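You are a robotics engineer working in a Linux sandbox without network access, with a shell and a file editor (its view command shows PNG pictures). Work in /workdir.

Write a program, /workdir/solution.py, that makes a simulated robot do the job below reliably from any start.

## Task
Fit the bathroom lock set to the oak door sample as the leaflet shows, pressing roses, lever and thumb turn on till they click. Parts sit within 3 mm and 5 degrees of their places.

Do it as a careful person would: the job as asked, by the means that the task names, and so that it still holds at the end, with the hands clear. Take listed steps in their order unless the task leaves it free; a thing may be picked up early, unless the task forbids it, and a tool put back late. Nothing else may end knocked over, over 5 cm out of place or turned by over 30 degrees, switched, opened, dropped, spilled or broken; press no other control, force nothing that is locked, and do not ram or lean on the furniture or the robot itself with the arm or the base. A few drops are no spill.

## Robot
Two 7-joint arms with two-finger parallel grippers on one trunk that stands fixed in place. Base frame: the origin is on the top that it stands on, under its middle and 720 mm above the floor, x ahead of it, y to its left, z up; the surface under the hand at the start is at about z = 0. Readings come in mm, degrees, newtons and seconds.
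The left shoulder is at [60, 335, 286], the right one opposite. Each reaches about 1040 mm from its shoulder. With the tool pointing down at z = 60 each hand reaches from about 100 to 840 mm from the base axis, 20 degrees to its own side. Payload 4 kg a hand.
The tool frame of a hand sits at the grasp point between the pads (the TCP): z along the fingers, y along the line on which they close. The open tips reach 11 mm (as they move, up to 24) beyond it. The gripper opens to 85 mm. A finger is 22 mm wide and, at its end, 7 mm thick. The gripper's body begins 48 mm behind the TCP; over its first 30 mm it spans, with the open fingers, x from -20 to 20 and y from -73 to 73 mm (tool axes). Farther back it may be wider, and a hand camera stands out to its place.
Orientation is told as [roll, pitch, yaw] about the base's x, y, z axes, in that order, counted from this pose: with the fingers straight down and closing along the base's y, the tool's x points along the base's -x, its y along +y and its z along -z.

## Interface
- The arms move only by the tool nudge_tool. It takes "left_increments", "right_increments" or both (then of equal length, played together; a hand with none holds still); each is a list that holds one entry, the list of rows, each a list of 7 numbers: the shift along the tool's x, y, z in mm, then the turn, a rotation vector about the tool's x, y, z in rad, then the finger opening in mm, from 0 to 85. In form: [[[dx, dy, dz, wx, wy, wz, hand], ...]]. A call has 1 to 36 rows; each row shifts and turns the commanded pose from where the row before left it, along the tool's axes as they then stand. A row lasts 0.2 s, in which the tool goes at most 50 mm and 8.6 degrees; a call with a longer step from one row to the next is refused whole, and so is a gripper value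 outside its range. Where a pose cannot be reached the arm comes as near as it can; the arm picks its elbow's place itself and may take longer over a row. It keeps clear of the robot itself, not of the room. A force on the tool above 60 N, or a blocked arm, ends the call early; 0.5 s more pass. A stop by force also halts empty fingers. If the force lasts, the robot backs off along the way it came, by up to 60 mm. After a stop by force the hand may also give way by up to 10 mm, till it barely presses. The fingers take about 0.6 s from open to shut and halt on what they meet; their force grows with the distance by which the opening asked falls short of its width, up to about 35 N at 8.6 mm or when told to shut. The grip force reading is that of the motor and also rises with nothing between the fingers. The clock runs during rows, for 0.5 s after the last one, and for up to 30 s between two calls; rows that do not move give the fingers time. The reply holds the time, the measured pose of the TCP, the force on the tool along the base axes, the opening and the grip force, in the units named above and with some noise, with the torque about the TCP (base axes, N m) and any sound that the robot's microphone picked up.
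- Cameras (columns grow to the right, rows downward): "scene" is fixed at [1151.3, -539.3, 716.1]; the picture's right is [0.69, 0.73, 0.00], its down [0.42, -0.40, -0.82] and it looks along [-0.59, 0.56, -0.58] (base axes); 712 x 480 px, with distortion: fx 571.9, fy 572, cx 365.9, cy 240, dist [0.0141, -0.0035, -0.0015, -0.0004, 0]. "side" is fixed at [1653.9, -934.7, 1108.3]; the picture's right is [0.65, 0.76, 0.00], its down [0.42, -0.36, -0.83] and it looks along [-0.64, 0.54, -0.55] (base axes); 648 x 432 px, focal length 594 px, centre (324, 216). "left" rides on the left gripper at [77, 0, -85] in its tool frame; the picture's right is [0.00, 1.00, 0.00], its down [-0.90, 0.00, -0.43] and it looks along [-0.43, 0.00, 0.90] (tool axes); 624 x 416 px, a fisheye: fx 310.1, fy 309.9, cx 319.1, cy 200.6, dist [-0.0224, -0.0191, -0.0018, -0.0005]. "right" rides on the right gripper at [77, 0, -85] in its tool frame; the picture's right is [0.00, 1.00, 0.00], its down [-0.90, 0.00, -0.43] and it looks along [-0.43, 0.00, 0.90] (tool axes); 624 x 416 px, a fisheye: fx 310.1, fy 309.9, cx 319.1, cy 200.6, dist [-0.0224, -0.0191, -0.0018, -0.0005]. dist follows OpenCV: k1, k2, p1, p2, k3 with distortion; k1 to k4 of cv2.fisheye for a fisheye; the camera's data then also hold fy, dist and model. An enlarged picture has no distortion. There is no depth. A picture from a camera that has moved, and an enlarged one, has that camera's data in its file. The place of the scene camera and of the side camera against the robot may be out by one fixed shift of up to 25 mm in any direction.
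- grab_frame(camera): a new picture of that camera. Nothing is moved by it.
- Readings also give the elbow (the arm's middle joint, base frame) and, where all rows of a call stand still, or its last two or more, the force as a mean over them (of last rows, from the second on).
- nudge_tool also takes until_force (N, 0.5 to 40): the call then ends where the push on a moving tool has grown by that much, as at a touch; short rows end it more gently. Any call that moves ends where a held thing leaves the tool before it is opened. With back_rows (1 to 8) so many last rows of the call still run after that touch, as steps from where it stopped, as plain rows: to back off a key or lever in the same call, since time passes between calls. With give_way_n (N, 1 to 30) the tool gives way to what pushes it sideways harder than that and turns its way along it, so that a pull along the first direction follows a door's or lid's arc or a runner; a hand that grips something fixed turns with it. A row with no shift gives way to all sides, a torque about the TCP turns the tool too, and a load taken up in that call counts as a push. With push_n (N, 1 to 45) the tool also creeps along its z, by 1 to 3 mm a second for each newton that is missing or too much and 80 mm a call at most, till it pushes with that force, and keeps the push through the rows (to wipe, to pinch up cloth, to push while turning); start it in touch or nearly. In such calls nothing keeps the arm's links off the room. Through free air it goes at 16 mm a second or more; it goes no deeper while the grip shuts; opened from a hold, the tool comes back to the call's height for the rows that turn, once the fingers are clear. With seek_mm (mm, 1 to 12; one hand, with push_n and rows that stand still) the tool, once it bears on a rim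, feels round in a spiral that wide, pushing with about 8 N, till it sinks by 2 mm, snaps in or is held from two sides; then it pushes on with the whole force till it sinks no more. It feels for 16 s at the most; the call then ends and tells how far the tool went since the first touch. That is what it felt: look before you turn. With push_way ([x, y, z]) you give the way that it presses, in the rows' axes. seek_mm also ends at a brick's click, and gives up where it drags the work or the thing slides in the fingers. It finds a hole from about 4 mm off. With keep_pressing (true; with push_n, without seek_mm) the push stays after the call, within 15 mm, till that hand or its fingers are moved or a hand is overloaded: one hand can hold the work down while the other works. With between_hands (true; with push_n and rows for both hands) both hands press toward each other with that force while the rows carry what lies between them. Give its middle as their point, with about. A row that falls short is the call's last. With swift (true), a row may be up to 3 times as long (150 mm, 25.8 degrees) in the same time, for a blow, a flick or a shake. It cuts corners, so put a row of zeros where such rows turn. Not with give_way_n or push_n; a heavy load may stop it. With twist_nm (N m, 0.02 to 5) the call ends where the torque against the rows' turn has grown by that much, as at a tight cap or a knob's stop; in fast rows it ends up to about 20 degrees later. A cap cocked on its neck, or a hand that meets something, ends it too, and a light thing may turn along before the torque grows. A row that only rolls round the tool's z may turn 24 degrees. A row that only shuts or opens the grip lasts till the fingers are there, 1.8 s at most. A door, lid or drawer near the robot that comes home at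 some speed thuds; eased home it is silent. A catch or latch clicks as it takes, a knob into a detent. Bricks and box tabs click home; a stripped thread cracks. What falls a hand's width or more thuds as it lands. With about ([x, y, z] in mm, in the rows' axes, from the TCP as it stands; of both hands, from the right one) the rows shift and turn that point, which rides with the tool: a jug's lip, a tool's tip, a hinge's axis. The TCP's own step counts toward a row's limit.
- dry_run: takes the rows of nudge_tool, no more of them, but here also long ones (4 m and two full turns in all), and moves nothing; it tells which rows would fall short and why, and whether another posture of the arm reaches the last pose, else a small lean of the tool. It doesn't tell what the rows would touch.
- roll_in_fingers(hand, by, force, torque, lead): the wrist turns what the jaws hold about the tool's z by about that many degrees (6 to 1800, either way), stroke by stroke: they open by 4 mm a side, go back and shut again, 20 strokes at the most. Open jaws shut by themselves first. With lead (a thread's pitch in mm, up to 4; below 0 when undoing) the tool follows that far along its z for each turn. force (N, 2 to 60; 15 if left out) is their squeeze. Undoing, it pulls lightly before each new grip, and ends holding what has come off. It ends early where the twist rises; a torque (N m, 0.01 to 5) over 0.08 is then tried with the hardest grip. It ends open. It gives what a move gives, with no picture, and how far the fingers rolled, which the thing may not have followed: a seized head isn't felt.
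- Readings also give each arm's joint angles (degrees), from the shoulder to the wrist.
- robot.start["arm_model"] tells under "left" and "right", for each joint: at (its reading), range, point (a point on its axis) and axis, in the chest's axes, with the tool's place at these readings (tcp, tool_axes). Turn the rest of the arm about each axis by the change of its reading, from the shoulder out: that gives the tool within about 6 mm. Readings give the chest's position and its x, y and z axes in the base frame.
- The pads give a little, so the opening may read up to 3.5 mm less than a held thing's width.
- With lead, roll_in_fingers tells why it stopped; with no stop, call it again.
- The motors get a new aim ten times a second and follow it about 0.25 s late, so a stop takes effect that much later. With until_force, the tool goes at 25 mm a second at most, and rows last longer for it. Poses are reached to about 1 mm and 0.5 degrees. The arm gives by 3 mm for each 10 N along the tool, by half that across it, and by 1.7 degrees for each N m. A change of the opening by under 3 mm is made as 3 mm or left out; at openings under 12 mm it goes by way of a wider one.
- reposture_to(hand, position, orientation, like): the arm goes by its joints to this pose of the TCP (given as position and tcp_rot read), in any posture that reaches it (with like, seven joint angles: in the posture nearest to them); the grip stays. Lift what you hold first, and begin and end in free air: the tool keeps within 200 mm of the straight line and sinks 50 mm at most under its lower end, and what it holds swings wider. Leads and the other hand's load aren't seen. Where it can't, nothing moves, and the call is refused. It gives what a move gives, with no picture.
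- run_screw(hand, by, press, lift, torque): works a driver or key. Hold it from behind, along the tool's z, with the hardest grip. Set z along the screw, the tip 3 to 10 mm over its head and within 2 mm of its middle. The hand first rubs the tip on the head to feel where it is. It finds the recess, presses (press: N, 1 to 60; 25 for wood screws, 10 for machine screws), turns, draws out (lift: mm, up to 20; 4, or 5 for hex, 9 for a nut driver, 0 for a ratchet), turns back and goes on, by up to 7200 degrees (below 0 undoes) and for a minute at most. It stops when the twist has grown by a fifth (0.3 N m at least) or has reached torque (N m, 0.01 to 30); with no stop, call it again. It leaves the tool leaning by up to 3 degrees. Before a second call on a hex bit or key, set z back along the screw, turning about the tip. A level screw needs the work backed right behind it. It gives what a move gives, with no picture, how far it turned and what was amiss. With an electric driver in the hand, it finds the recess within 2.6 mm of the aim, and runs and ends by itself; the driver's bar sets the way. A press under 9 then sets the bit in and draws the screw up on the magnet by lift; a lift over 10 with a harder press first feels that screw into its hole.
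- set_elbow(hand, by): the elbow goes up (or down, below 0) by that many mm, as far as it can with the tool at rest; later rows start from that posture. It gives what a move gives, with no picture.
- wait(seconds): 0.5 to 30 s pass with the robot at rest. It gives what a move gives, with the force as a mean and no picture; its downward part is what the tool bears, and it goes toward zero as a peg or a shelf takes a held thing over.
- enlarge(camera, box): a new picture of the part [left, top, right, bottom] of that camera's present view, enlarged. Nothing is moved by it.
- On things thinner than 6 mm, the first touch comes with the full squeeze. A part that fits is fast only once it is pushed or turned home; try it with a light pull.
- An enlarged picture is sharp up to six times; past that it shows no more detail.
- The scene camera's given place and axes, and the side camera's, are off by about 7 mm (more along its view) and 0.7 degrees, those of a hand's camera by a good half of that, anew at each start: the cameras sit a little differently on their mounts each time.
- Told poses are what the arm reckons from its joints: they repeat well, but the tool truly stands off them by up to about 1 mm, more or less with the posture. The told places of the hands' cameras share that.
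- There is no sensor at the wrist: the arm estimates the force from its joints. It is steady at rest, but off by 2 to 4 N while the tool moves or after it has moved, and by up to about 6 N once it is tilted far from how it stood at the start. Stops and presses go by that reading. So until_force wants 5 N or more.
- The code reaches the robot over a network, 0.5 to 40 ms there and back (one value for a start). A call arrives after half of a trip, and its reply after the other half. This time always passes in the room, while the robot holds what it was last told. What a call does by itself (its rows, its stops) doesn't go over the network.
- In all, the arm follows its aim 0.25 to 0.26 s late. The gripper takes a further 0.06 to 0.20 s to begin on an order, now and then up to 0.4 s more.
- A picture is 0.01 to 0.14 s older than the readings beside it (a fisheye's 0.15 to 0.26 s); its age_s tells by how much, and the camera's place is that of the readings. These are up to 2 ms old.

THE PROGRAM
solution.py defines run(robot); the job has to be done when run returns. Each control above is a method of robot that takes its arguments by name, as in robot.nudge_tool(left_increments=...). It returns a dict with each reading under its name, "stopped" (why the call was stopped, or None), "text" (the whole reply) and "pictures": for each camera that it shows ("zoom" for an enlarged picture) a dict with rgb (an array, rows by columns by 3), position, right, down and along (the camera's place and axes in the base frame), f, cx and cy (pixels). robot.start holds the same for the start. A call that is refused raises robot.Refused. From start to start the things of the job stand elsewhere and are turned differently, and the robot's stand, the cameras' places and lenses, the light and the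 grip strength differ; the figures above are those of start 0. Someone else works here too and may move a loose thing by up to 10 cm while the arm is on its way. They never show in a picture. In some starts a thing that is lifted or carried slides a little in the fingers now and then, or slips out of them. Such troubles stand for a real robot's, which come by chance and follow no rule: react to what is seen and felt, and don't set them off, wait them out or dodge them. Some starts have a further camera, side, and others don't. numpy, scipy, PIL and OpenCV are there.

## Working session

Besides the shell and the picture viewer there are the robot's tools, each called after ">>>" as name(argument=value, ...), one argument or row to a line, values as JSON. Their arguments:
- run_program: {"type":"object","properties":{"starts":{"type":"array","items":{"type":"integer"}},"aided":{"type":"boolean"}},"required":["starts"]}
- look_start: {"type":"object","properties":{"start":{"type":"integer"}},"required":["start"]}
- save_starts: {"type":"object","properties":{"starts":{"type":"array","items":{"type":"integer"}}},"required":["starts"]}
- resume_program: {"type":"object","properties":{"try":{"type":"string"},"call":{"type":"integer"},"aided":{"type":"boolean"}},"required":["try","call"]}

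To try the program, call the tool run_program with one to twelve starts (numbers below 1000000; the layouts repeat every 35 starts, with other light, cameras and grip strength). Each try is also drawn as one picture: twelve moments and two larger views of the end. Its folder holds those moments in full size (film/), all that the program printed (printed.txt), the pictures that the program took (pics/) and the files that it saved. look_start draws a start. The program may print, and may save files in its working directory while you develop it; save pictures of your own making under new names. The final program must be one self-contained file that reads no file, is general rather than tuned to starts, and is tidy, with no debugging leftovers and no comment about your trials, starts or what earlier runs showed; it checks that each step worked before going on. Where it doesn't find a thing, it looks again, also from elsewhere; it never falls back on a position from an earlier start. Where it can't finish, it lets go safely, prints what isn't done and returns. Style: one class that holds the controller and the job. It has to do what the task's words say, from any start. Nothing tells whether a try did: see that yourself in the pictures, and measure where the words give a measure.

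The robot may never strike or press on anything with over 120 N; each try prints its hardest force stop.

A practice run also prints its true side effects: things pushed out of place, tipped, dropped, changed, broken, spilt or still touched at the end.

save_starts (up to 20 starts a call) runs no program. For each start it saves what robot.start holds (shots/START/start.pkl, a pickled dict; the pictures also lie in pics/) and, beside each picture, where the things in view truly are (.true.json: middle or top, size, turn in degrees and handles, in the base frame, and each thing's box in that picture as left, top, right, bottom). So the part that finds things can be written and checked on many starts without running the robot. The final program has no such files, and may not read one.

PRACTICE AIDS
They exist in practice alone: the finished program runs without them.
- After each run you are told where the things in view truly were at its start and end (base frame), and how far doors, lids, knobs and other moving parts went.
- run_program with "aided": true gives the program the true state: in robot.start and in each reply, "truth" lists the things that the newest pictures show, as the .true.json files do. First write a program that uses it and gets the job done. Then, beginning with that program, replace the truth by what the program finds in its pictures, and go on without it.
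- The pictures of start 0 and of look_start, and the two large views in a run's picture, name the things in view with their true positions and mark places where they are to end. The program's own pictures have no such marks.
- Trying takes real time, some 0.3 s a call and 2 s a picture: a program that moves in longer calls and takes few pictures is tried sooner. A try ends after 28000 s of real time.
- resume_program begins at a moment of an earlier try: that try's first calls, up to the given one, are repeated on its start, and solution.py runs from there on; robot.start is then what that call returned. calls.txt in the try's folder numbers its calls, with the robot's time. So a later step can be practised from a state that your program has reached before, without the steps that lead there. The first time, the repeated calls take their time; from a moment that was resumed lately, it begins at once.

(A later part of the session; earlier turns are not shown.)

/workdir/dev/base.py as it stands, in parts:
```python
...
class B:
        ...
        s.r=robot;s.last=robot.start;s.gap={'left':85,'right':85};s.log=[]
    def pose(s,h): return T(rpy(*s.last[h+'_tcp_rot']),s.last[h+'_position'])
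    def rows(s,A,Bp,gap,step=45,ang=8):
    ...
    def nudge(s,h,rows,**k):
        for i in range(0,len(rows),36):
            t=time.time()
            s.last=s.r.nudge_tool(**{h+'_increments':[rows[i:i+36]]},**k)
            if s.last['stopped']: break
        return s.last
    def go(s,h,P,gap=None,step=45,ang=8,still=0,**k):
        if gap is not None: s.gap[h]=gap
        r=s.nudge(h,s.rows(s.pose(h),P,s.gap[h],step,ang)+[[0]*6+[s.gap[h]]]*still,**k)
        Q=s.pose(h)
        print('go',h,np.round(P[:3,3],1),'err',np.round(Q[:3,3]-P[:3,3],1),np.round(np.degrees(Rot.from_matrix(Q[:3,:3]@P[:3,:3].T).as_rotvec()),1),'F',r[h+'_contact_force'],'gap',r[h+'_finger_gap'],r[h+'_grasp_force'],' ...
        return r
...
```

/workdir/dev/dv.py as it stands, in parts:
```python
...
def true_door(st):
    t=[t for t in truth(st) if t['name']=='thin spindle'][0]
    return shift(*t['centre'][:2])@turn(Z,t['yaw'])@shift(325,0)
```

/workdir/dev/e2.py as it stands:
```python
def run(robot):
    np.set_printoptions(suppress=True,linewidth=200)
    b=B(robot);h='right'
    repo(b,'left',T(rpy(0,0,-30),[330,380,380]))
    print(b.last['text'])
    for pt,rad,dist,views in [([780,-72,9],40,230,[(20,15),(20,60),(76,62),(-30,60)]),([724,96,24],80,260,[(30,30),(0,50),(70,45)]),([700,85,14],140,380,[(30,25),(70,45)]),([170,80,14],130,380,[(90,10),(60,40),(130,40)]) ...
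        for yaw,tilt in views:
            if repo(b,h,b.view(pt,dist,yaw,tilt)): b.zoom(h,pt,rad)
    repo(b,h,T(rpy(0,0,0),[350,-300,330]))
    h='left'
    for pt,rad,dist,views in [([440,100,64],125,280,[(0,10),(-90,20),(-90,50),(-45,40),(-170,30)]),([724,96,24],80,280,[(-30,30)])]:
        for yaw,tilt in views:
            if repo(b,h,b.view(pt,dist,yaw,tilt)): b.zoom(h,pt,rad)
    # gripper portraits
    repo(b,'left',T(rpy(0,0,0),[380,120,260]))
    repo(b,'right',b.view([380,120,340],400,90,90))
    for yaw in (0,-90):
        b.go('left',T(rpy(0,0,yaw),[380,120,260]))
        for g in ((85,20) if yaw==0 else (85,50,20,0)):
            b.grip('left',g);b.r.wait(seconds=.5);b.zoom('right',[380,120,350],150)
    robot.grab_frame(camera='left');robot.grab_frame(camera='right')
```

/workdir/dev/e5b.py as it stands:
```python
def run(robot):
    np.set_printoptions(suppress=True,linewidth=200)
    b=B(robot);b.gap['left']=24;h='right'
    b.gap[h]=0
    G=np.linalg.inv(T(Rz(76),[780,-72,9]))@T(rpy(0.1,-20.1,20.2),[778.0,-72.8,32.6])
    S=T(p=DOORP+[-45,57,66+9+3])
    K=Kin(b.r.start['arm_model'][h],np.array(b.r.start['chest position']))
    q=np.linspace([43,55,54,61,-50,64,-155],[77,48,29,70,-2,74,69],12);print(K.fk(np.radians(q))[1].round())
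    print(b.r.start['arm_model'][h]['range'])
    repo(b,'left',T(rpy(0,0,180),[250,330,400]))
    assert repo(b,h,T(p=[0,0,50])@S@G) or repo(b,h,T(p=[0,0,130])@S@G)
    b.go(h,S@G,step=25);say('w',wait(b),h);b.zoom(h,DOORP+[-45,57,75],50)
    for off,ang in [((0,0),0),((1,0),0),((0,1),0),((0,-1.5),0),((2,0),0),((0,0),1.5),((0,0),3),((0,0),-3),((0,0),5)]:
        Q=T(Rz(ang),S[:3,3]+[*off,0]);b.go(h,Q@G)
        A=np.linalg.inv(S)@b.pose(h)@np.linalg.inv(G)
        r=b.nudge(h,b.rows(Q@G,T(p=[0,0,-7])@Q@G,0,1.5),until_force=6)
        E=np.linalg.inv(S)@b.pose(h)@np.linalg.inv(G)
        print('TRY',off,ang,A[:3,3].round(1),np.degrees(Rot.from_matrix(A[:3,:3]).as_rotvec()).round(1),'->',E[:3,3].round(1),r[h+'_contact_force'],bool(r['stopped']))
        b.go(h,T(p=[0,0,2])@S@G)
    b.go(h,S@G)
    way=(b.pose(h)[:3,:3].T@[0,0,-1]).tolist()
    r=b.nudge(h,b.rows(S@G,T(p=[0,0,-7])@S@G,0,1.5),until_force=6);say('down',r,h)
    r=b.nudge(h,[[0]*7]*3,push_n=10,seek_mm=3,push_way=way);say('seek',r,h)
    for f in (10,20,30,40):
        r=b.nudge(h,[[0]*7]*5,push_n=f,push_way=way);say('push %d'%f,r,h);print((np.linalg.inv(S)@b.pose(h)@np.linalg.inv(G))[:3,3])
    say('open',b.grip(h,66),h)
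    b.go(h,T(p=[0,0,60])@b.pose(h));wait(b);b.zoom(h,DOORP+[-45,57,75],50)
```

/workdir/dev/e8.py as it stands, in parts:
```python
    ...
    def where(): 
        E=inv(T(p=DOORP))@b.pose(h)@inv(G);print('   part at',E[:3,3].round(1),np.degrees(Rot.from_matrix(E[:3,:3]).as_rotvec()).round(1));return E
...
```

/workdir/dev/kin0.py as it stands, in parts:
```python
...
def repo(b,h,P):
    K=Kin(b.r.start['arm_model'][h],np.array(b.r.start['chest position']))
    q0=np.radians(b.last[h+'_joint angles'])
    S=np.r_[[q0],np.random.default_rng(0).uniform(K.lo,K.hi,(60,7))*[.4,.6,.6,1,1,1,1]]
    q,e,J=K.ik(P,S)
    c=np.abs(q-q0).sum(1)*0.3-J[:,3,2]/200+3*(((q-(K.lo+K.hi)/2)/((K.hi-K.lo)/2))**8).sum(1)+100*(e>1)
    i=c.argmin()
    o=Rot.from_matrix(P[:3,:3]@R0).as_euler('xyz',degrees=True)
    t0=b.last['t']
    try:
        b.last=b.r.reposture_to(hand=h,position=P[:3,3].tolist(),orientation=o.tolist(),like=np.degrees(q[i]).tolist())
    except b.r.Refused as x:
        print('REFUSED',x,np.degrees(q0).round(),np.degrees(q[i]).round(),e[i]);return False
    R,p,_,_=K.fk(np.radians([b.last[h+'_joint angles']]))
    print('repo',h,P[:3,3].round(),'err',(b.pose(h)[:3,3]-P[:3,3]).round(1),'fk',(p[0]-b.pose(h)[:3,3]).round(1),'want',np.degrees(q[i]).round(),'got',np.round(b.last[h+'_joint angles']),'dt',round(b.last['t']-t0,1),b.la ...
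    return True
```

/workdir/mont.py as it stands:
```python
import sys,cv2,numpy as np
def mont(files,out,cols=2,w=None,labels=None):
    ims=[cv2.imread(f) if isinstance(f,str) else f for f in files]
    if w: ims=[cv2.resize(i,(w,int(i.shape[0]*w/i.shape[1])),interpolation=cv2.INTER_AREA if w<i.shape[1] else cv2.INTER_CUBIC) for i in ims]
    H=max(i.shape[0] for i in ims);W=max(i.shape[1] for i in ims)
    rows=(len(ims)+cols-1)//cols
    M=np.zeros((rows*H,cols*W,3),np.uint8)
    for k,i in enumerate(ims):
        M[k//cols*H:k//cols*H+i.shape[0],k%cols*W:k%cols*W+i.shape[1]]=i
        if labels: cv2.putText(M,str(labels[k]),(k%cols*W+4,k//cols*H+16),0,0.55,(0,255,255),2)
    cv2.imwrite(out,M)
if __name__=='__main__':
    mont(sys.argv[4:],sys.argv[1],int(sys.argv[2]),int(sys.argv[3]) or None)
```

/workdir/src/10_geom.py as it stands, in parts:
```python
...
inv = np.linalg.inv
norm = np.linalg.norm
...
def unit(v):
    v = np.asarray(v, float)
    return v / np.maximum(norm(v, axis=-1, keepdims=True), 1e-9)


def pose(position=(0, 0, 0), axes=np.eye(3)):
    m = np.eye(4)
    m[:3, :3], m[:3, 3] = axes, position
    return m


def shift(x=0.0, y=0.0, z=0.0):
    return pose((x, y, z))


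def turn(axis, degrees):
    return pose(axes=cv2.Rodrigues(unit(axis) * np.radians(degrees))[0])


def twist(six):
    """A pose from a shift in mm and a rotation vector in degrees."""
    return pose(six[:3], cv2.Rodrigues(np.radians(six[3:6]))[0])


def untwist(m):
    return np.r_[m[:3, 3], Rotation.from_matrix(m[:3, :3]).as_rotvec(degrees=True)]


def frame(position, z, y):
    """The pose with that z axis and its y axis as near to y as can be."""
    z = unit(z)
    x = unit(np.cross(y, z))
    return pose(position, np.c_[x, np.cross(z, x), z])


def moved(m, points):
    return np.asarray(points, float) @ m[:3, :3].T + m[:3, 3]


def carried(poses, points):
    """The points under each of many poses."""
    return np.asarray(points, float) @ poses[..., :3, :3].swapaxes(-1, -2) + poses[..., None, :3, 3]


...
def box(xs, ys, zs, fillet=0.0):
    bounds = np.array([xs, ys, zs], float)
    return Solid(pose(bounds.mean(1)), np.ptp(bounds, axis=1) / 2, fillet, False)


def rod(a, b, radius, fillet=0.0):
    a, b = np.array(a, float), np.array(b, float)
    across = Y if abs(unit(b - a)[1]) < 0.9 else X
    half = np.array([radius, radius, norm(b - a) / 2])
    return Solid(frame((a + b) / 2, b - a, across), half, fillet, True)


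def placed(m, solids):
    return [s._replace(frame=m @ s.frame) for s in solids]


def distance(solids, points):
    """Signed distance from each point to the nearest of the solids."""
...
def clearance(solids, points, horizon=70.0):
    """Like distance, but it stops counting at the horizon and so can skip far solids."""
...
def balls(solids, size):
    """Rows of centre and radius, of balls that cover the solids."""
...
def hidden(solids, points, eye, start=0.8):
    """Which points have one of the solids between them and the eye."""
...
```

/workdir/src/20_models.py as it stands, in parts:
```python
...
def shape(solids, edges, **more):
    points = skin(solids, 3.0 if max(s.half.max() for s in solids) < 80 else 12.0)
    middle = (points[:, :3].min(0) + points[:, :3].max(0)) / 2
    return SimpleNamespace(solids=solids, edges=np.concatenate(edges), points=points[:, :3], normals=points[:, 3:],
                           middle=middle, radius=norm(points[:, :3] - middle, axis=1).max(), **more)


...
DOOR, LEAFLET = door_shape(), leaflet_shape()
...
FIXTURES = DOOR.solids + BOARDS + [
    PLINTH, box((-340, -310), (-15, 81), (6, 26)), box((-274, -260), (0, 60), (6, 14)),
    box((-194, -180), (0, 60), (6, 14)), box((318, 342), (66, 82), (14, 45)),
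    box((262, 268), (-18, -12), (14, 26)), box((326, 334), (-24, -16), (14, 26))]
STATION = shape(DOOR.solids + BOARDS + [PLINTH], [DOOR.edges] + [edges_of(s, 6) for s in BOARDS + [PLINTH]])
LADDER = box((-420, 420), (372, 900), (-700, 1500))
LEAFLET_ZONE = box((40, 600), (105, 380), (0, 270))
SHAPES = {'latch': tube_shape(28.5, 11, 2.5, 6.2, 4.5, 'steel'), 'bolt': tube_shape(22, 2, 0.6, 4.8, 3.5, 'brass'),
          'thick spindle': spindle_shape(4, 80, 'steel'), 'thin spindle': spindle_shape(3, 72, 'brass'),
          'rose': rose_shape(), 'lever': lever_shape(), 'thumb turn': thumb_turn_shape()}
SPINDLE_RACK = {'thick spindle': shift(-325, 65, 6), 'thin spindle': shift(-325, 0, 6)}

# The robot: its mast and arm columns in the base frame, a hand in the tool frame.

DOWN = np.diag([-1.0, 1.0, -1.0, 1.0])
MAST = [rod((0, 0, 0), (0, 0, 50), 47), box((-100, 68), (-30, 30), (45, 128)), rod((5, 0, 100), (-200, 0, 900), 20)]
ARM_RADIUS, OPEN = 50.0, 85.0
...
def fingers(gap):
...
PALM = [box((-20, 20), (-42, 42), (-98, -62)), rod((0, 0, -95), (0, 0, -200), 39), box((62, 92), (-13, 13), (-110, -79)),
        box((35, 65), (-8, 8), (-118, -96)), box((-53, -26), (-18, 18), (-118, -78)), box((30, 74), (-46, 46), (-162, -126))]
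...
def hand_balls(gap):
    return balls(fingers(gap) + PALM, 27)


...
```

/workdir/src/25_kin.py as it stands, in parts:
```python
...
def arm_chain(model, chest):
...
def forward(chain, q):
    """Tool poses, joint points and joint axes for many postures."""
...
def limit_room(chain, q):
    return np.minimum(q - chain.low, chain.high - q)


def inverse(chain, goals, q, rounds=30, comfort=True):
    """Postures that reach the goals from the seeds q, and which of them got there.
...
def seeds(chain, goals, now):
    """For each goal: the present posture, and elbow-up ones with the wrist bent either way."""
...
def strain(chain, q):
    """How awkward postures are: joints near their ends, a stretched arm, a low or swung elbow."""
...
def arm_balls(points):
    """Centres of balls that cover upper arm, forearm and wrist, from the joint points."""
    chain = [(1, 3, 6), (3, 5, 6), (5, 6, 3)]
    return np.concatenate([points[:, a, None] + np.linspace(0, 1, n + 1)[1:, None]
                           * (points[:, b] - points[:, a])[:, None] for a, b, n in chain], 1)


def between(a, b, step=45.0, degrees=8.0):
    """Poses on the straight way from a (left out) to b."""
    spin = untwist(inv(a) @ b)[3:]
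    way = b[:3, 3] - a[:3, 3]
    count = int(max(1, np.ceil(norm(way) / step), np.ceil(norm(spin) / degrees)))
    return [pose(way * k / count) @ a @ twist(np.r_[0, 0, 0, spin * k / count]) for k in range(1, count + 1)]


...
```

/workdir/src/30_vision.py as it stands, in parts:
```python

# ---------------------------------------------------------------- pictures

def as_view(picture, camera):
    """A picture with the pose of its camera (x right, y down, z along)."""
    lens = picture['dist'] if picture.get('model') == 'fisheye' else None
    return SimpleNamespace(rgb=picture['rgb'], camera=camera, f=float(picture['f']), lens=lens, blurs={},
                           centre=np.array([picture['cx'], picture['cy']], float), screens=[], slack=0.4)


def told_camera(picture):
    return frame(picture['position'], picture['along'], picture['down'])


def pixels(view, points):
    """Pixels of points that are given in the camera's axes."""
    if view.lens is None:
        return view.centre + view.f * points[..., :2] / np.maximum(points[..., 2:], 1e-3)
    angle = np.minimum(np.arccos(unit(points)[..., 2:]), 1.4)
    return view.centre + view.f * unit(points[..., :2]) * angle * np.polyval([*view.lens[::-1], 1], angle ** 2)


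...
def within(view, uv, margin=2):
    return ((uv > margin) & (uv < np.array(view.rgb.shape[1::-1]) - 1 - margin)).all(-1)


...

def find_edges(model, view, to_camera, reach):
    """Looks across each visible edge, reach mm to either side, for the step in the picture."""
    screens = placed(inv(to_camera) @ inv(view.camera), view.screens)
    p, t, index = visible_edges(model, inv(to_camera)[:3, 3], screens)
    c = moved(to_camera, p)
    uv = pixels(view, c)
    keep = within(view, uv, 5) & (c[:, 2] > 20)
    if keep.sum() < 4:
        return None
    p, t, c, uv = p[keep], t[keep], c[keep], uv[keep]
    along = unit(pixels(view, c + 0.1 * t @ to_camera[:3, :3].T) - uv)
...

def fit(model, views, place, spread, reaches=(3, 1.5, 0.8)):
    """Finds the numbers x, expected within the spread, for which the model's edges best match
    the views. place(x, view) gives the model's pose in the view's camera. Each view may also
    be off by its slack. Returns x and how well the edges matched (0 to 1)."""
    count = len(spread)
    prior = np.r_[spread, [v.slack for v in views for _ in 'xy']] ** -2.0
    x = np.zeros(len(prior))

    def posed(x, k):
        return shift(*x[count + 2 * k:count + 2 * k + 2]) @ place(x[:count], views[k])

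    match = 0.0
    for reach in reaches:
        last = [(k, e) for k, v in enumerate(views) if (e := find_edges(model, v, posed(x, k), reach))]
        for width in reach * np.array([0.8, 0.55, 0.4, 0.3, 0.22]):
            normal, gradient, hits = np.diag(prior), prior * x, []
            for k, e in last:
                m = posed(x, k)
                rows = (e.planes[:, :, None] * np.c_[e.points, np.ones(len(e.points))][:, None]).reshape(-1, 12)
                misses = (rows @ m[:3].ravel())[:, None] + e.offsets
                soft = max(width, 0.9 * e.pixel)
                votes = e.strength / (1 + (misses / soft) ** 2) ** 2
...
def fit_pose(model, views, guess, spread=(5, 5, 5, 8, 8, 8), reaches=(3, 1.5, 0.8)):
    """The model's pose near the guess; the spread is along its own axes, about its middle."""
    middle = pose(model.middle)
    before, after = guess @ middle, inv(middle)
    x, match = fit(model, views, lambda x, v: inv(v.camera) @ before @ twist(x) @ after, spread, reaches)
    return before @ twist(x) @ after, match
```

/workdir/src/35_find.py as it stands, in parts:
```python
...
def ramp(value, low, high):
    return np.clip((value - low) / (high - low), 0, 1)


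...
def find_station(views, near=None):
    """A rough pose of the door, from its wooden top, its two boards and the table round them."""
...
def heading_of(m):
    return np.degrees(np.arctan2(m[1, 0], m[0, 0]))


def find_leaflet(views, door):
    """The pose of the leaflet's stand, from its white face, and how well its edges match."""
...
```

```bash
cd /workdir; python - <<'EOF'
s=open('src/30_vision.py').read()
s=s.replace('''def find_edges(model, view, to_camera, reach):''','''def find_edges(model, view, to_camera, reach, screens=()):''')
s=s.replace("placed(inv(to_camera) @ inv(view.camera), view.screens)","placed(inv(to_camera) @ inv(view.camera), [*view.screens, *screens])")
s=s.replace("def fit(model, views, place, spread, reaches=(3, 1.5, 0.8)):","def fit(model, views, place, spread, reaches=(3, 1.5, 0.8), screens=()):")
s=s.replace("find_edges(model, v, posed(x, k), reach))]","find_edges(model, v, posed(x, k), reach, screens))]")
s=s.replace("reaches=(3, 1.5, 0.8)):\n    \"\"\"The model's pose","reaches=(3, 1.5, 0.8), screens=()):\n    \"\"\"The model's pose")
s=s.replace("@ after, spread, reaches)","@ after, spread, reaches, screens)")
open('src/30_vision.py','w').write(s)
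EOF
cat > src/50_robot.py <<'EOF'


# ---------------------------------------------------------------- the controller and the job

HANDS = ('left', 'right')
OTHER = dict(zip(HANDS, HANDS[::-1]))
CLUTTER = 45.0
BEHIND = box((-900, -190), (-900, 900), (-700, 1500))


class Setback(Exception):
    """A step did not work out."""


class LockFitter:
    def __init__(self, robot):
        self.robot, self.now = robot, robot.start
        self.random = np.random.default_rng(0)
        self.chains = {h: arm_chain(self.now['arm_model'][h], self.now['chest position']) for h in HANDS}
        self.cameras = {name: as_view(p, told_camera(p)) for name, p in self.now['pictures'].items()}
        self.mounts = {h: inv(self.tool(h)) @ self.cameras[h].camera for h in HANDS}
        self.fixes = {name: np.eye(4) for name in self.cameras}
        self.aims = {h: self.tool(h) for h in HANDS}
        self.openings = {h: OPEN for h in HANDS}
        self.loads = {h: None for h in HANDS}
        self.margin = 50.0
        self.sounds = []
        self.door = self.leaflet = None
        self.parts, self.fitted = {}, []

    # ------------------------------------------------------------ readings

    def call(self, control, **arguments):
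        reply = getattr(self.robot, control)(**arguments)
        if 'left_position' in reply:
            self.now = reply
        if reply.get('heard'):
            self.sounds.append(str(reply['heard']))
        return reply

    def tool(self, hand):
        axes = Rotation.from_euler('xyz', self.now[hand + '_tcp_rot'], degrees=True).as_matrix()
        return pose(self.now[hand + '_position'], axes) @ DOWN

    def joints(self, hand):
        return np.array(self.now[hand + '_joint angles'], float)

    def gap(self, hand):
        return self.now[hand + '_finger_gap']

    # ------------------------------------------------------------ what is in the way

    def furniture(self):
        leaflet = placed(self.door, [LEAFLET_ZONE]) if self.leaflet is None else placed(self.leaflet, LEAFLET.solids)
        return placed(self.door, FIXTURES + [LADDER]) + leaflet + MAST + [BEHIND]

    def things(self, *without):
        held = [load.name for load in self.loads.values() if load]
        return [s for name, m in self.parts.items() if name not in (*without, *held)
                for s in placed(m, shape_of(name).solids)]

    def hand_solids(self, hand):
        return placed(self.tool(hand), fingers(round(self.gap(hand))) + PALM)

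    def arm_solids(self, hand, q=None):
        """An arm with its column, hand and load, as it stands or in the posture q."""
        tools, points, _ = forward(self.chains[hand], np.array([self.joints(hand) if q is None else q]))
        p, load = points[0], self.loads[hand]
        solids = placed(tools[0], fingers(round(self.gap(hand))) + PALM)
        solids += placed(tools[0] @ load.pose, shape_of(load.name).solids) if load else []
        for a, b in ((p[0] * (1, 1, 0), p[1]), (p[1], p[3]), (p[3], p[5]), (p[5], p[6])):
            end = ARM_RADIUS * unit(b - a)
            solids.append(rod(a - end, b + end, ARM_RADIUS, ARM_RADIUS - 5))
        return solids

    def arm_room(self, hand, q, other):
        """How far the links keep from the surroundings, the other arm and their own hand."""
        tools, points, _ = forward(self.chains[hand], q)
        centres = arm_balls(points)
        room = np.minimum(clearance(self.furniture() + other, centres, 130), centres[..., 2] - CLUTTER) - ARM_RADIUS
        column = points[:, 1, None] * np.c_[np.ones((5, 2)), np.linspace(0.2, 1, 5)]
        own = np.concatenate([column, centres[:, :5]], 1)
        palm = carried(tools, [(0, 0, -30), (30, 0, -110), (0, 0, -190), (0, 0, -300)])
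        return np.minimum(room.min(1), norm(own[:, :, None] - palm[:, None], axis=3).min((1, 2)) - 125)

    def hand_room(self, hand, tools, other):
        """How far the hand and its load keep from everything, loose things on the table included."""
        cover, load = hand_balls(round(self.gap(hand))), self.loads[hand]
        if load:
            cover = np.concatenate([cover, balls(placed(load.pose, shape_of(load.name).solids), 20)])
        centres = carried(tools, cover[:, :3])
        room = np.minimum(clearance(self.furniture() + self.things() + other, centres, 110), centres[..., 2] - CLUTTER)
        return (room - cover[:, 3]).min(1)

    def room(self, hand, q):
        other = self.arm_solids(OTHER[hand])
        tools = forward(self.chains[hand], q)[0]
        return np.minimum(self.arm_room(hand, q, other), self.hand_room(hand, tools, other))

    # ------------------------------------------------------------ moving

    def postures(self, hand, goals, other=None):
        """The best posture for each tool pose, and its cost (infinite where there is none)."""
        chain, now = self.chains[hand], self.joints(hand)
        starts = seeds(chain, goals, now)
        q, reached = inverse(chain, np.repeat(goals, starts.shape[1], 0), starts.reshape(-1, 7))
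        cost = np.full(len(q), np.inf)
        if reached.any():
            found = q[reached]
            room = self.arm_room(hand, found, self.arm_solids(OTHER[hand]) if other is None else other)
            effort = strain(chain, found) + np.abs(found - now).max(1) / 150 + ramp(room, 45, 15)
            cost[reached] = np.where(room > 15, effort, np.inf)
        pick = np.arange(len(goals)) * starts.shape[1] + cost.reshape(len(goals), -1).argmin(1)
        return q[pick], cost[pick]

    def route(self, hand, goal):
        """Postures that lead to the goal with room to spare, along straight lines in joint space."""
        chain, start = self.chains[hand], self.joints(hand)
        ends = np.array([start, goal])
        at_ends = self.room(hand, ends) - 3

        def free(q):
            needed = (at_ends + 0.7 * np.abs(q[:, None] - ends).max(2)).min(1)
            return self.room(hand, q) >= np.minimum(needed, self.margin)

        def linked(a, b):
            way = np.linspace(a, b, int(np.abs(b - a) @ (0.4, 0.4, 0.3, 0.35, 0.2, 0.2, 0.1)) + 3)
            return free(way[::4]).all() and free(way).all()

        if linked(start, goal):
            return [goal]
        from_start, to_goal = [], []
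        for spread in (8, 16, 28, 45):
            vias = start + self.random.uniform(0, 1, (200, 1)) * (goal - start) + self.random.normal(0, spread, (200, 7))
            vias = vias[(limit_room(chain, vias).min(1) > 8) & (strain(chain, vias) < 6)]
            vias = vias[free(vias)] if len(vias) else vias
            for via in sorted(vias, key=lambda v: norm(v - ends, axis=1).sum())[:30]:
                first, second = linked(start, via), linked(via, goal)
                if first and second:
                    return [via, goal]
                from_start += [via] * bool(first)
                to_goal += [via] * bool(second)
            for a, b in sorted(product(from_start, to_goal), key=lambda pair: norm(pair[0] - pair[1]))[:25]:
                if linked(a, b):
                    return [a, b, goal]
        raise Setback(f'the {hand} arm finds no free way')

    def swing(self, hand, q, goal=None):
        """Goes straight in joint space, in as many pieces as the robot's own limits for that ask."""
        way = np.linspace(self.joints(hand), q, 21)
        tools = forward(self.chains[hand], way)[0]
        track = tools[:, :3, 3]
        if min(track[[0, -1], 2]) - track[:, 2].min() > 35 or norm(track - np.linspace(track[0], track[-1], 21), axis=1).max() > 150:
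            self.swing(hand, way[10])
            return self.swing(hand, q, goal)
        goal = tools[-1] if goal is None else goal
        try:
            reply = self.call('reposture_to', hand=hand, position=goal[:3, 3].tolist(), like=q.tolist(),
                              orientation=euler_angles(goal @ DOWN))
        except self.robot.Refused as refusal:
            raise Setback(f'the {hand} arm may not go there: {refusal}')
        self.aims[hand] = goal
        self.arrive(hand, reply)

    def arrive(self, hand, reply):
        """Checks a move through free air, and keeps the reckoned commanded pose true."""
        off = untwist(inv(self.aims[hand]) @ self.tool(hand))
        close = not reply['stopped'] and norm(off[:3]) < 2.5 and norm(off[3:]) < 1.5
        self.aims[hand] = self.aims[hand] @ twist(0.3 * off) if close else self.tool(hand)
        if reply['stopped'] or norm(off[:3]) > 25 or norm(off[3:]) > 6:
            raise Setback(f"the {hand} hand did not arrive: {reply['stopped'] or 'it fell short'}")
        return close

    def travel(self, hand, q, goal=None):
        way = self.route(hand, q)
        for via in way[:-1]:
            self.swing(hand, via)
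        self.swing(hand, q, goal)

    def rows(self, hand, goals, step=45.0, **options):
        """One nudge_tool call that runs straight from goal to goal."""
        poses = [self.aims[hand]]
        for goal in goals:
            poses += between(poses[-1], goal, max(step, norm(goal[:3, 3] - poses[-1][:3, 3]) * len(goals) / 34))
        steps = [untwist(inv(a) @ b) for a, b in zip(poses, poses[1:])]
        table = [[*s[:3].tolist(), *np.radians(s[3:]).tolist(), float(self.openings[hand])] for s in steps]
        self.aims[hand] = poses[-1]
        return self.call('nudge_tool', **{hand + '_increments': [table]}, **options)

    def move(self, hand, *goals, step=40.0):
        if not self.arrive(hand, self.rows(hand, goals, step)):
            self.arrive(hand, self.rows(hand, goals[-1:], step))

    def feel(self, hand, goal, force, step=4.0):
        """Moves until the push has grown by the force, and tells whether it did."""
        start = self.aims[hand]
        touched = bool(self.rows(hand, [goal], step, until_force=force)['stopped'])
        if touched:
            way = goal[:3, 3] - start[:3, 3]
            share = (self.tool(hand) - start)[:3, 3] @ way / (way @ way)
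            self.aims[hand] = pose(share * way) @ start @ twist(np.r_[0, 0, 0, share * untwist(inv(start) @ goal)[3:]])
        return touched

    def jaws(self, hand, opening):
        self.openings[hand] = min(opening, OPEN)
        self.rows(hand, [self.aims[hand]])
        return self.gap(hand)

    def rest_posture(self, hand):
        """Folded back over its own shoulder, or as near to that as the surroundings allow."""
        q = np.tile([0.0, -20, 0, 104, 0, 96, np.clip(self.joints(hand)[6], -90, 90)], (5, 1))
        q[:, 0] = np.arange(0, 50, 10) * (1 if hand == 'left' else -1)
        room = np.minimum(self.arm_room(hand, q, []), self.hand_room(hand, forward(self.chains[hand], q)[0], []))
        return q[np.minimum(room, 20).argmax()]

    def rest(self, hand):
        q = self.rest_posture(hand)
        if np.abs(q - self.joints(hand))[:6].max() > 12:
            self.travel(hand, q)
EOF
cat > src/60_look.py <<'EOF'

    # ------------------------------------------------------------ looking

    def camera_pose(self, camera):
        told = self.tool(camera) @ self.mounts[camera] if camera in HANDS else self.cameras[camera].camera
        return told @ self.fixes[camera]

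    def photo(self, camera, point, radius):
        """An enlarged picture of a ball round the point, or None if that is out of view."""
        whole = self.cameras[camera]
        local = moved(inv(self.camera_pose(camera)), point)
        middle, size = pixels(whole, local), np.array(whole.rgb.shape[1::-1])
        if local[2] < 20 or not within(whole, middle, -40):
            return None
        half = max(whole.f * np.arctan(radius / norm(local)), 45)
        low, high = np.clip(middle - half, 0, size - 60), np.clip(middle + half, 60, size)
        if camera in HANDS:
            self.call('wait', seconds=0.5)
        picture = self.call('enlarge', camera=camera, box=[int(v) for v in (*low, *high)])['pictures']['zoom']
        view = as_view(picture, told_camera(picture) @ self.fixes[camera])
        view.name, view.slack = camera, 0.4 if camera in HANDS else 2.5
        view.screens = [s for h in HANDS for s in
                        (placed(self.tool(h), fingers(round(self.gap(h)))) if h == camera else self.arm_solids(h))]
        return view

    def viewpoint(self, hand, point, distances, leans, earlier=(), roll=0, without=()):
        """Cost, posture and tool pose for a clear look at the point, from another side than the earlier ones."""
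        sights = [moved(turn(Z, a + 7 * lean) @ turn(Y, lean), -Z) for lean in leans for a in range(0, 360, 45 if lean else 360)]
        eyes = np.array([point - d * s for s in sights for d in distances])
        ring = point + 22 * np.array([X, -X, Y, -Y, 0.3 * Z])
        blockers = self.furniture() + self.things(*without) + self.arm_solids(OTHER[hand])
        ring = ring[distance(blockers, ring) > 1]
        blind = np.array([hidden(blockers, ring, eye).sum() for eye in eyes], float)
        for view in earlier:
            blind += 6 * ramp(unit(point - eyes) @ unit(point - view.camera[:3, 3]), np.cos(0.7), np.cos(0.35))
        to_tool = inv(self.mounts[hand] @ self.fixes[hand] @ turn(X, 11))
        tools = np.array([frame(eye, point - eye, X + 0.1 * Y) @ turn(Z, a) @ to_tool for eye in eyes for a in range(0, 360, 45)])
        cost = np.repeat(blind, 8)
        for view in earlier:
            seen = tools @ self.mounts[hand]
            cost += roll * np.clip(seen[:, :3, 0] @ view.camera[:3, 0], 0.3, 1)
        room = self.hand_room(hand, tools, self.arm_solids(OTHER[hand]))
        usable = np.flatnonzero(room > self.margin)
        if not len(usable):
            return np.inf, None, None
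        q, effort = self.postures(hand, tools[usable])
        best = (effort + cost[usable]).argmin()
        return effort[best] + cost[usable[best]], q[best], tools[usable[best]]

    def look(self, hand, point, radius, distances, leans, **wishes):
        cost, q, tool = self.viewpoint(hand, point, distances, leans, **wishes)
        if not np.isfinite(cost):
            raise Setback(f'the {hand} hand finds no place to look from')
        self.travel(hand, q, tool)
        return self.photo(hand, point, radius)

    def find_door(self):
        """Finds the door sample roughly from afar, and confirms it with a hand's camera."""
        views = list(self.cameras.values())
        for hand in ('right', 'left', 'right'):
            self.door = find_station(views)
            self.parts = {name: self.door @ m for name, m in SPINDLE_RACK.items()}
            self.rest(OTHER[hand])
            view = self.look(hand, moved(self.door, (0, 40, 40)), 380, (400, 450), (0, 20, 35))
            door, match = fit_pose(STATION, [view], find_station([view], self.door), (9, 9, 4, 0.5, 0.5, 2), (12, 6, 3, 2))
            if match > 0.3:
                self.door = door
                return view
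            self.rest(hand)
            pictures = {name: self.call('grab_frame', camera=name)['pictures'][name] for name in self.cameras}
            views = [view] + [as_view(p, told_camera(p)) for p in pictures.values()]
        raise Setback('the door sample is nowhere to be seen')

    def calibrate(self, hand, views):
        """Finds how the hand's camera really sits, from looks at the door with the wrist turned."""
        self.rest(OTHER[hand])
        own = []
        for leans in ((0, 15), (40,), (30, 45), (20, 40)):
            own.append(self.look(hand, moved(self.door, (0, 50, 55)), 135, (250, 290), leans, earlier=own, roll=4))
        views += own
        door = shift(*self.door[:2, 3]) @ turn(Z, heading_of(self.door))

        def place(x, view):
            return inv(view.camera @ twist(x[6:12] if view.name == 'left' else x[12:])) @ door @ twist(x[:6])

        x, match = fit(STATION, views, place, [6, 6, 0.7, 0.1, 0.1, 1.5] + 2 * [4, 4, 4, 0.5, 0.5, 0.5], (10, 6, 3, 1.5, 1, 0.7))
        if match < 0.25:
            raise Setback(f'the {hand} camera does not agree with itself')
        self.door = door @ twist(x[:6])
        for name, fix in zip(HANDS, (twist(x[6:12]), twist(x[12:]))):
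            self.fixes[name] = self.fixes[name] @ fix
            for view in views:
                view.camera = view.camera @ fix if view.name == name else view.camera
        return match
EOF
cat > dev/collect.py <<'EOF'

import pickle,time
def slim(v):
    return dict(rgb=cv2.imencode('.png',v.rgb)[1],**{k:x for k,x in vars(v).items() if k not in('rgb','blurs','screens')},screens=[tuple(s) for s in v.screens])
def run(robot):
    np.set_printoptions(suppress=True,precision=2,linewidth=200)
    truth=robot.start['truth']
    print([t['name'] for t in truth])
    s=LockFitter(robot);D={}
    def note(*a): print('t=%.0f cpu=%.0f'%(s.now['t'],time.process_time()),*a)
    try:
        views=[s.find_door()];note('door',s.door[:3,3],heading_of(s.door));s.margin=30
        note('cal',s.calibrate('right',views),s.door[:3,3],untwist(s.fixes['right']))
        s.margin=20;s.parts={n:s.door@m for n,m in SPINDLE_RACK.items()}
        s.rest('right')
        note('cal',s.calibrate('left',views),s.door[:3,3],heading_of(s.door),untwist(s.fixes['left']),untwist(s.fixes['right']))
        s.rest('left')
        D.update(door=s.door,fixes=s.fixes,cal=[slim(v) for v in views],truth=truth)
        sv=s.photo('scene',moved(s.door,(80,60,40)),560)
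        x,m=fit(STATION,[sv],lambda x,v:inv(v.camera@twist(x))@s.door,[18,18,18,.7,.7,.7],(40,25,12,6,3,2));note('scene',x,m)
        D['scene0']=slim(sv)
        s.fixes['scene']=twist(x);sv.camera=sv.camera@twist(x)
        s.leaflet,m=find_leaflet([sv],s.door);note('leaflet',(inv(s.door)@s.leaflet)[:3,3],m);D['leaflet']=s.leaflet;D['scene']=slim(sv)
        things={}
        for t in list(truth)+list(s.now.get('truth',[]))+list(robot.grab_frame(camera='scene')['truth'])+list(robot.grab_frame(camera='side')['truth'] if 'side' in s.cameras else []): things[t['name'],tuple(t['centre'])]=t
        D['truth']=list(things.values());D['survey']=[];D['close']=[]
        spots=[moved(s.door,p) for p in ((-280,-90,10),(-260,160,10),(20,190,10),(20,-130,10),(310,-110,10),(330,70,10))]
        near=lambda p:'left' if p[1]>60+0.25*(p[0]-200) else 'right'
        for h in HANDS:
            s.rest(OTHER[h])
            for p in spots:
                if near(p)==h: D['survey'].append(slim(s.look(h,p,230,(380,430),(0,15,30,42))));note('survey',h,p)
            for t in D['truth']:
                p=np.array(t['centre'])
                if near(p)!=h or any(w in t['name'] for w in('leaflet','ladder','thin')): continue
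                own=[];p=p+s.random.normal(0,[10,10,0])
                for leans in ((0,15,30,45),(30,45)): own.append(s.look(h,p,90,(230,280),leans,earlier=own))
                z=s.photo('scene',p,90)
                D['close'].append((t,p,[slim(v) for v in own+[z] if v]));note('close',h,t['name'])
    finally:
        pickle.dump(D,open('data.pkl','wb'))
EOF
python - <<'EOF'
s=open('/workdir/src/20_models.py').read()
s=s.replace('''
# The robot: its mast''','''

def shape_of(name):
    return SHAPES['rose' if name.endswith('rose') else name]


# The robot: its mast''')
open('/workdir/src/20_models.py','w').write(s)
s=open('/workdir/src/10_geom.py').read()
s=s.replace('''def frame(position''','''def euler_angles(m):
    """Roll, pitch and yaw in degrees."""
    yaw = np.degrees(np.arctan2(m[1, 0], m[0, 0]))
    rest = turn(Z, -yaw) @ m
    return np.degrees([np.arctan2(-rest[1, 2], rest[1, 1]), np.arctan2(-rest[2, 0], rest[0, 0]), np.radians(yaw)]).tolist()


def frame(position''')
open('/workdir/src/10_geom.py','w').write(s)
EOF
cat > dev/fake.py <<'EOF'
# kinematic stand-in for the robot: checks planning code without pictures
class Fake:
    class Refused(Exception): pass
    def __init__(s,st):
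        s.start=pickle.load(open(f'/workdir/shots/{st%35}/start.pkl','rb'));s.r={k:v for k,v in s.start.items() if k!='pictures'}
        s.ch={h:arm_chain(s.start['arm_model'][h],s.start['chest position']) for h in HANDS};s.n=0;s.worst=1e9
    def put(s,h,q,M):
        s.r=dict(s.r);s.r[h+'_joint angles']=list(q);s.r[h+'_position']=M[:3,3].tolist();s.r[h+'_tcp_rot']=euler_angles(M@DOWN);s.r['stopped']=None;return s.r
    def reposture_to(s,hand,position,orientation,like):
        M=pose(position,Rotation.from_euler('xyz',orientation,degrees=True).as_matrix())@DOWN
        dt=np.abs(np.array(like)-s.r[hand+'_joint angles']).max()/20+.8;s.n+=1
        r=s.put(hand,like,M);r['t']+=dt;return r
    def wait(s,seconds): s.r=dict(s.r,t=s.r['t']+seconds+.5);return s.r
    def nudge_tool(s,**k):
        h=[h for h in HANDS if h+'_increments' in k][0];rows=k[h+'_increments'][0];assert len(rows)<=36
        M=pose(s.r[h+'_position'],Rotation.from_euler('xyz',s.r[h+'_tcp_rot'],degrees=True).as_matrix())@DOWN;q=np.array([s.r[h+'_joint angles']])
        for r in rows:
            assert norm(r[:3])<=50 and norm(r[3:6])<=.15
            M=M@twist(np.r_[r[:3],np.degrees(r[3:6])]);q,ok=inverse(s.ch[h],M[None],q,4,False)
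            if not ok[0]: print('   !! row out of reach',q)
        r=s.put(h,q[0],M);r[h+'_finger_gap']=rows[-1][6];r['t']+=.2*len(rows)+.5;return r
EOF
cat > dev/t.py <<'EOF'
exec(open('/workdir/dev/dv.py').read());exec(open('dev/fake.py').read())
M=twist(np.array([0,0,0,30,70,-20.]));print(euler_angles(M),Rotation.from_matrix(M[:3,:3]).as_euler('xyz',degrees=True))
for st in (0,3,5,22,17):
    f=Fake(st);s=LockFitter(f);s.door=true_door(st);s.parts={n:s.door@m for n,m in SPINDLE_RACK.items()}
    s.photo=lambda h,p,r:SimpleNamespace(camera=s.camera_pose(h))
    t0=time.time()
    s.rest('left');s.look('right',moved(s.door,(0,40,40)),380,(400,450),(0,20,35));s.margin=30
    for h in ('right','left'):
        s.rest(OTHER[h]);own=[]
        for leans in ((0,15),(40,),(30,45),(20,40)):
            own.append(s.look(h,moved(s.door,(0,50,55)),135,(250,290),leans,earlier=own,roll=4))
            if st==0: print(h,s.joints(h).round(),np.round(s.now[h+'_tcp_rot']),s.now['t'])
        s.margin=20
    print(st,'t',s.now['t'],'n',f.n,'cpu',time.time()-t0)
    s.leaflet=s.door@shift(340,245)
    spots=[moved(s.door,p) for p in ((-280,-90,10),(-260,160,10),(20,190,10),(20,-130,10),(310,-110,10),(330,70,10))]
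    near=lambda p:'left' if p[1]>60+0.25*(p[0]-200) else 'right'
    for h in HANDS:
        s.rest(OTHER[h])
        for p in spots:
            if near(p)==h: s.look(h,p,230,(380,430),(0,15,30,42))
        for t in truth(st):
            p=np.array(t['centre'])
            if near(p)!=h or any(w in t['name'] for w in('leaflet','ladder','thin')): continue
            own=[]
            for leans in ((0,15,30,45),(30,45)): own.append(s.look(h,p,90,(230,280),leans,earlier=own))
    print(st,'t',s.now['t'],'n',f.n,'cpu',time.time()-t0)
EOF
sed -i "s#^for _f in sorted.*#exec(compile(''.join(open(_f).read() for _f in sorted(glob.glob('/workdir/src/*.py'))),'/workdir/dev/all.py','exec'));open('/workdir/dev/all.py','w').write(''.join(open(_f).read() for _f in sorted(glob.glob('/workdir/src/*.py'))))#" dev/dv.py
python dev/t.py
```

```text
[37.831777405507495, 71.76242052141278, 4.299423883068813] [37.83 71.76  4.3 ]Traceback (most recent call last):
  File "/workdir/dev/t.py", line 7, in <module>
    s.rest('left');s.look('right',moved(s.door,(0,40,40)),380,(400,450),(0,20,35));s.margin=30
    ~~~~~~^^^^^^^^
  File "/workdir/dev/all.py", line 907, in rest
    self.travel(hand, q)
    ~~~~~~~~~~~^^^^^^^^^
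  File "/workdir/dev/all.py", line 863, in travel
    way = self.route(hand, q)
  File "/workdir/dev/all.py", line 834, in route
    raise Setback(f'the {hand} arm finds no free way')
Setback: the left arm finds no free way
```

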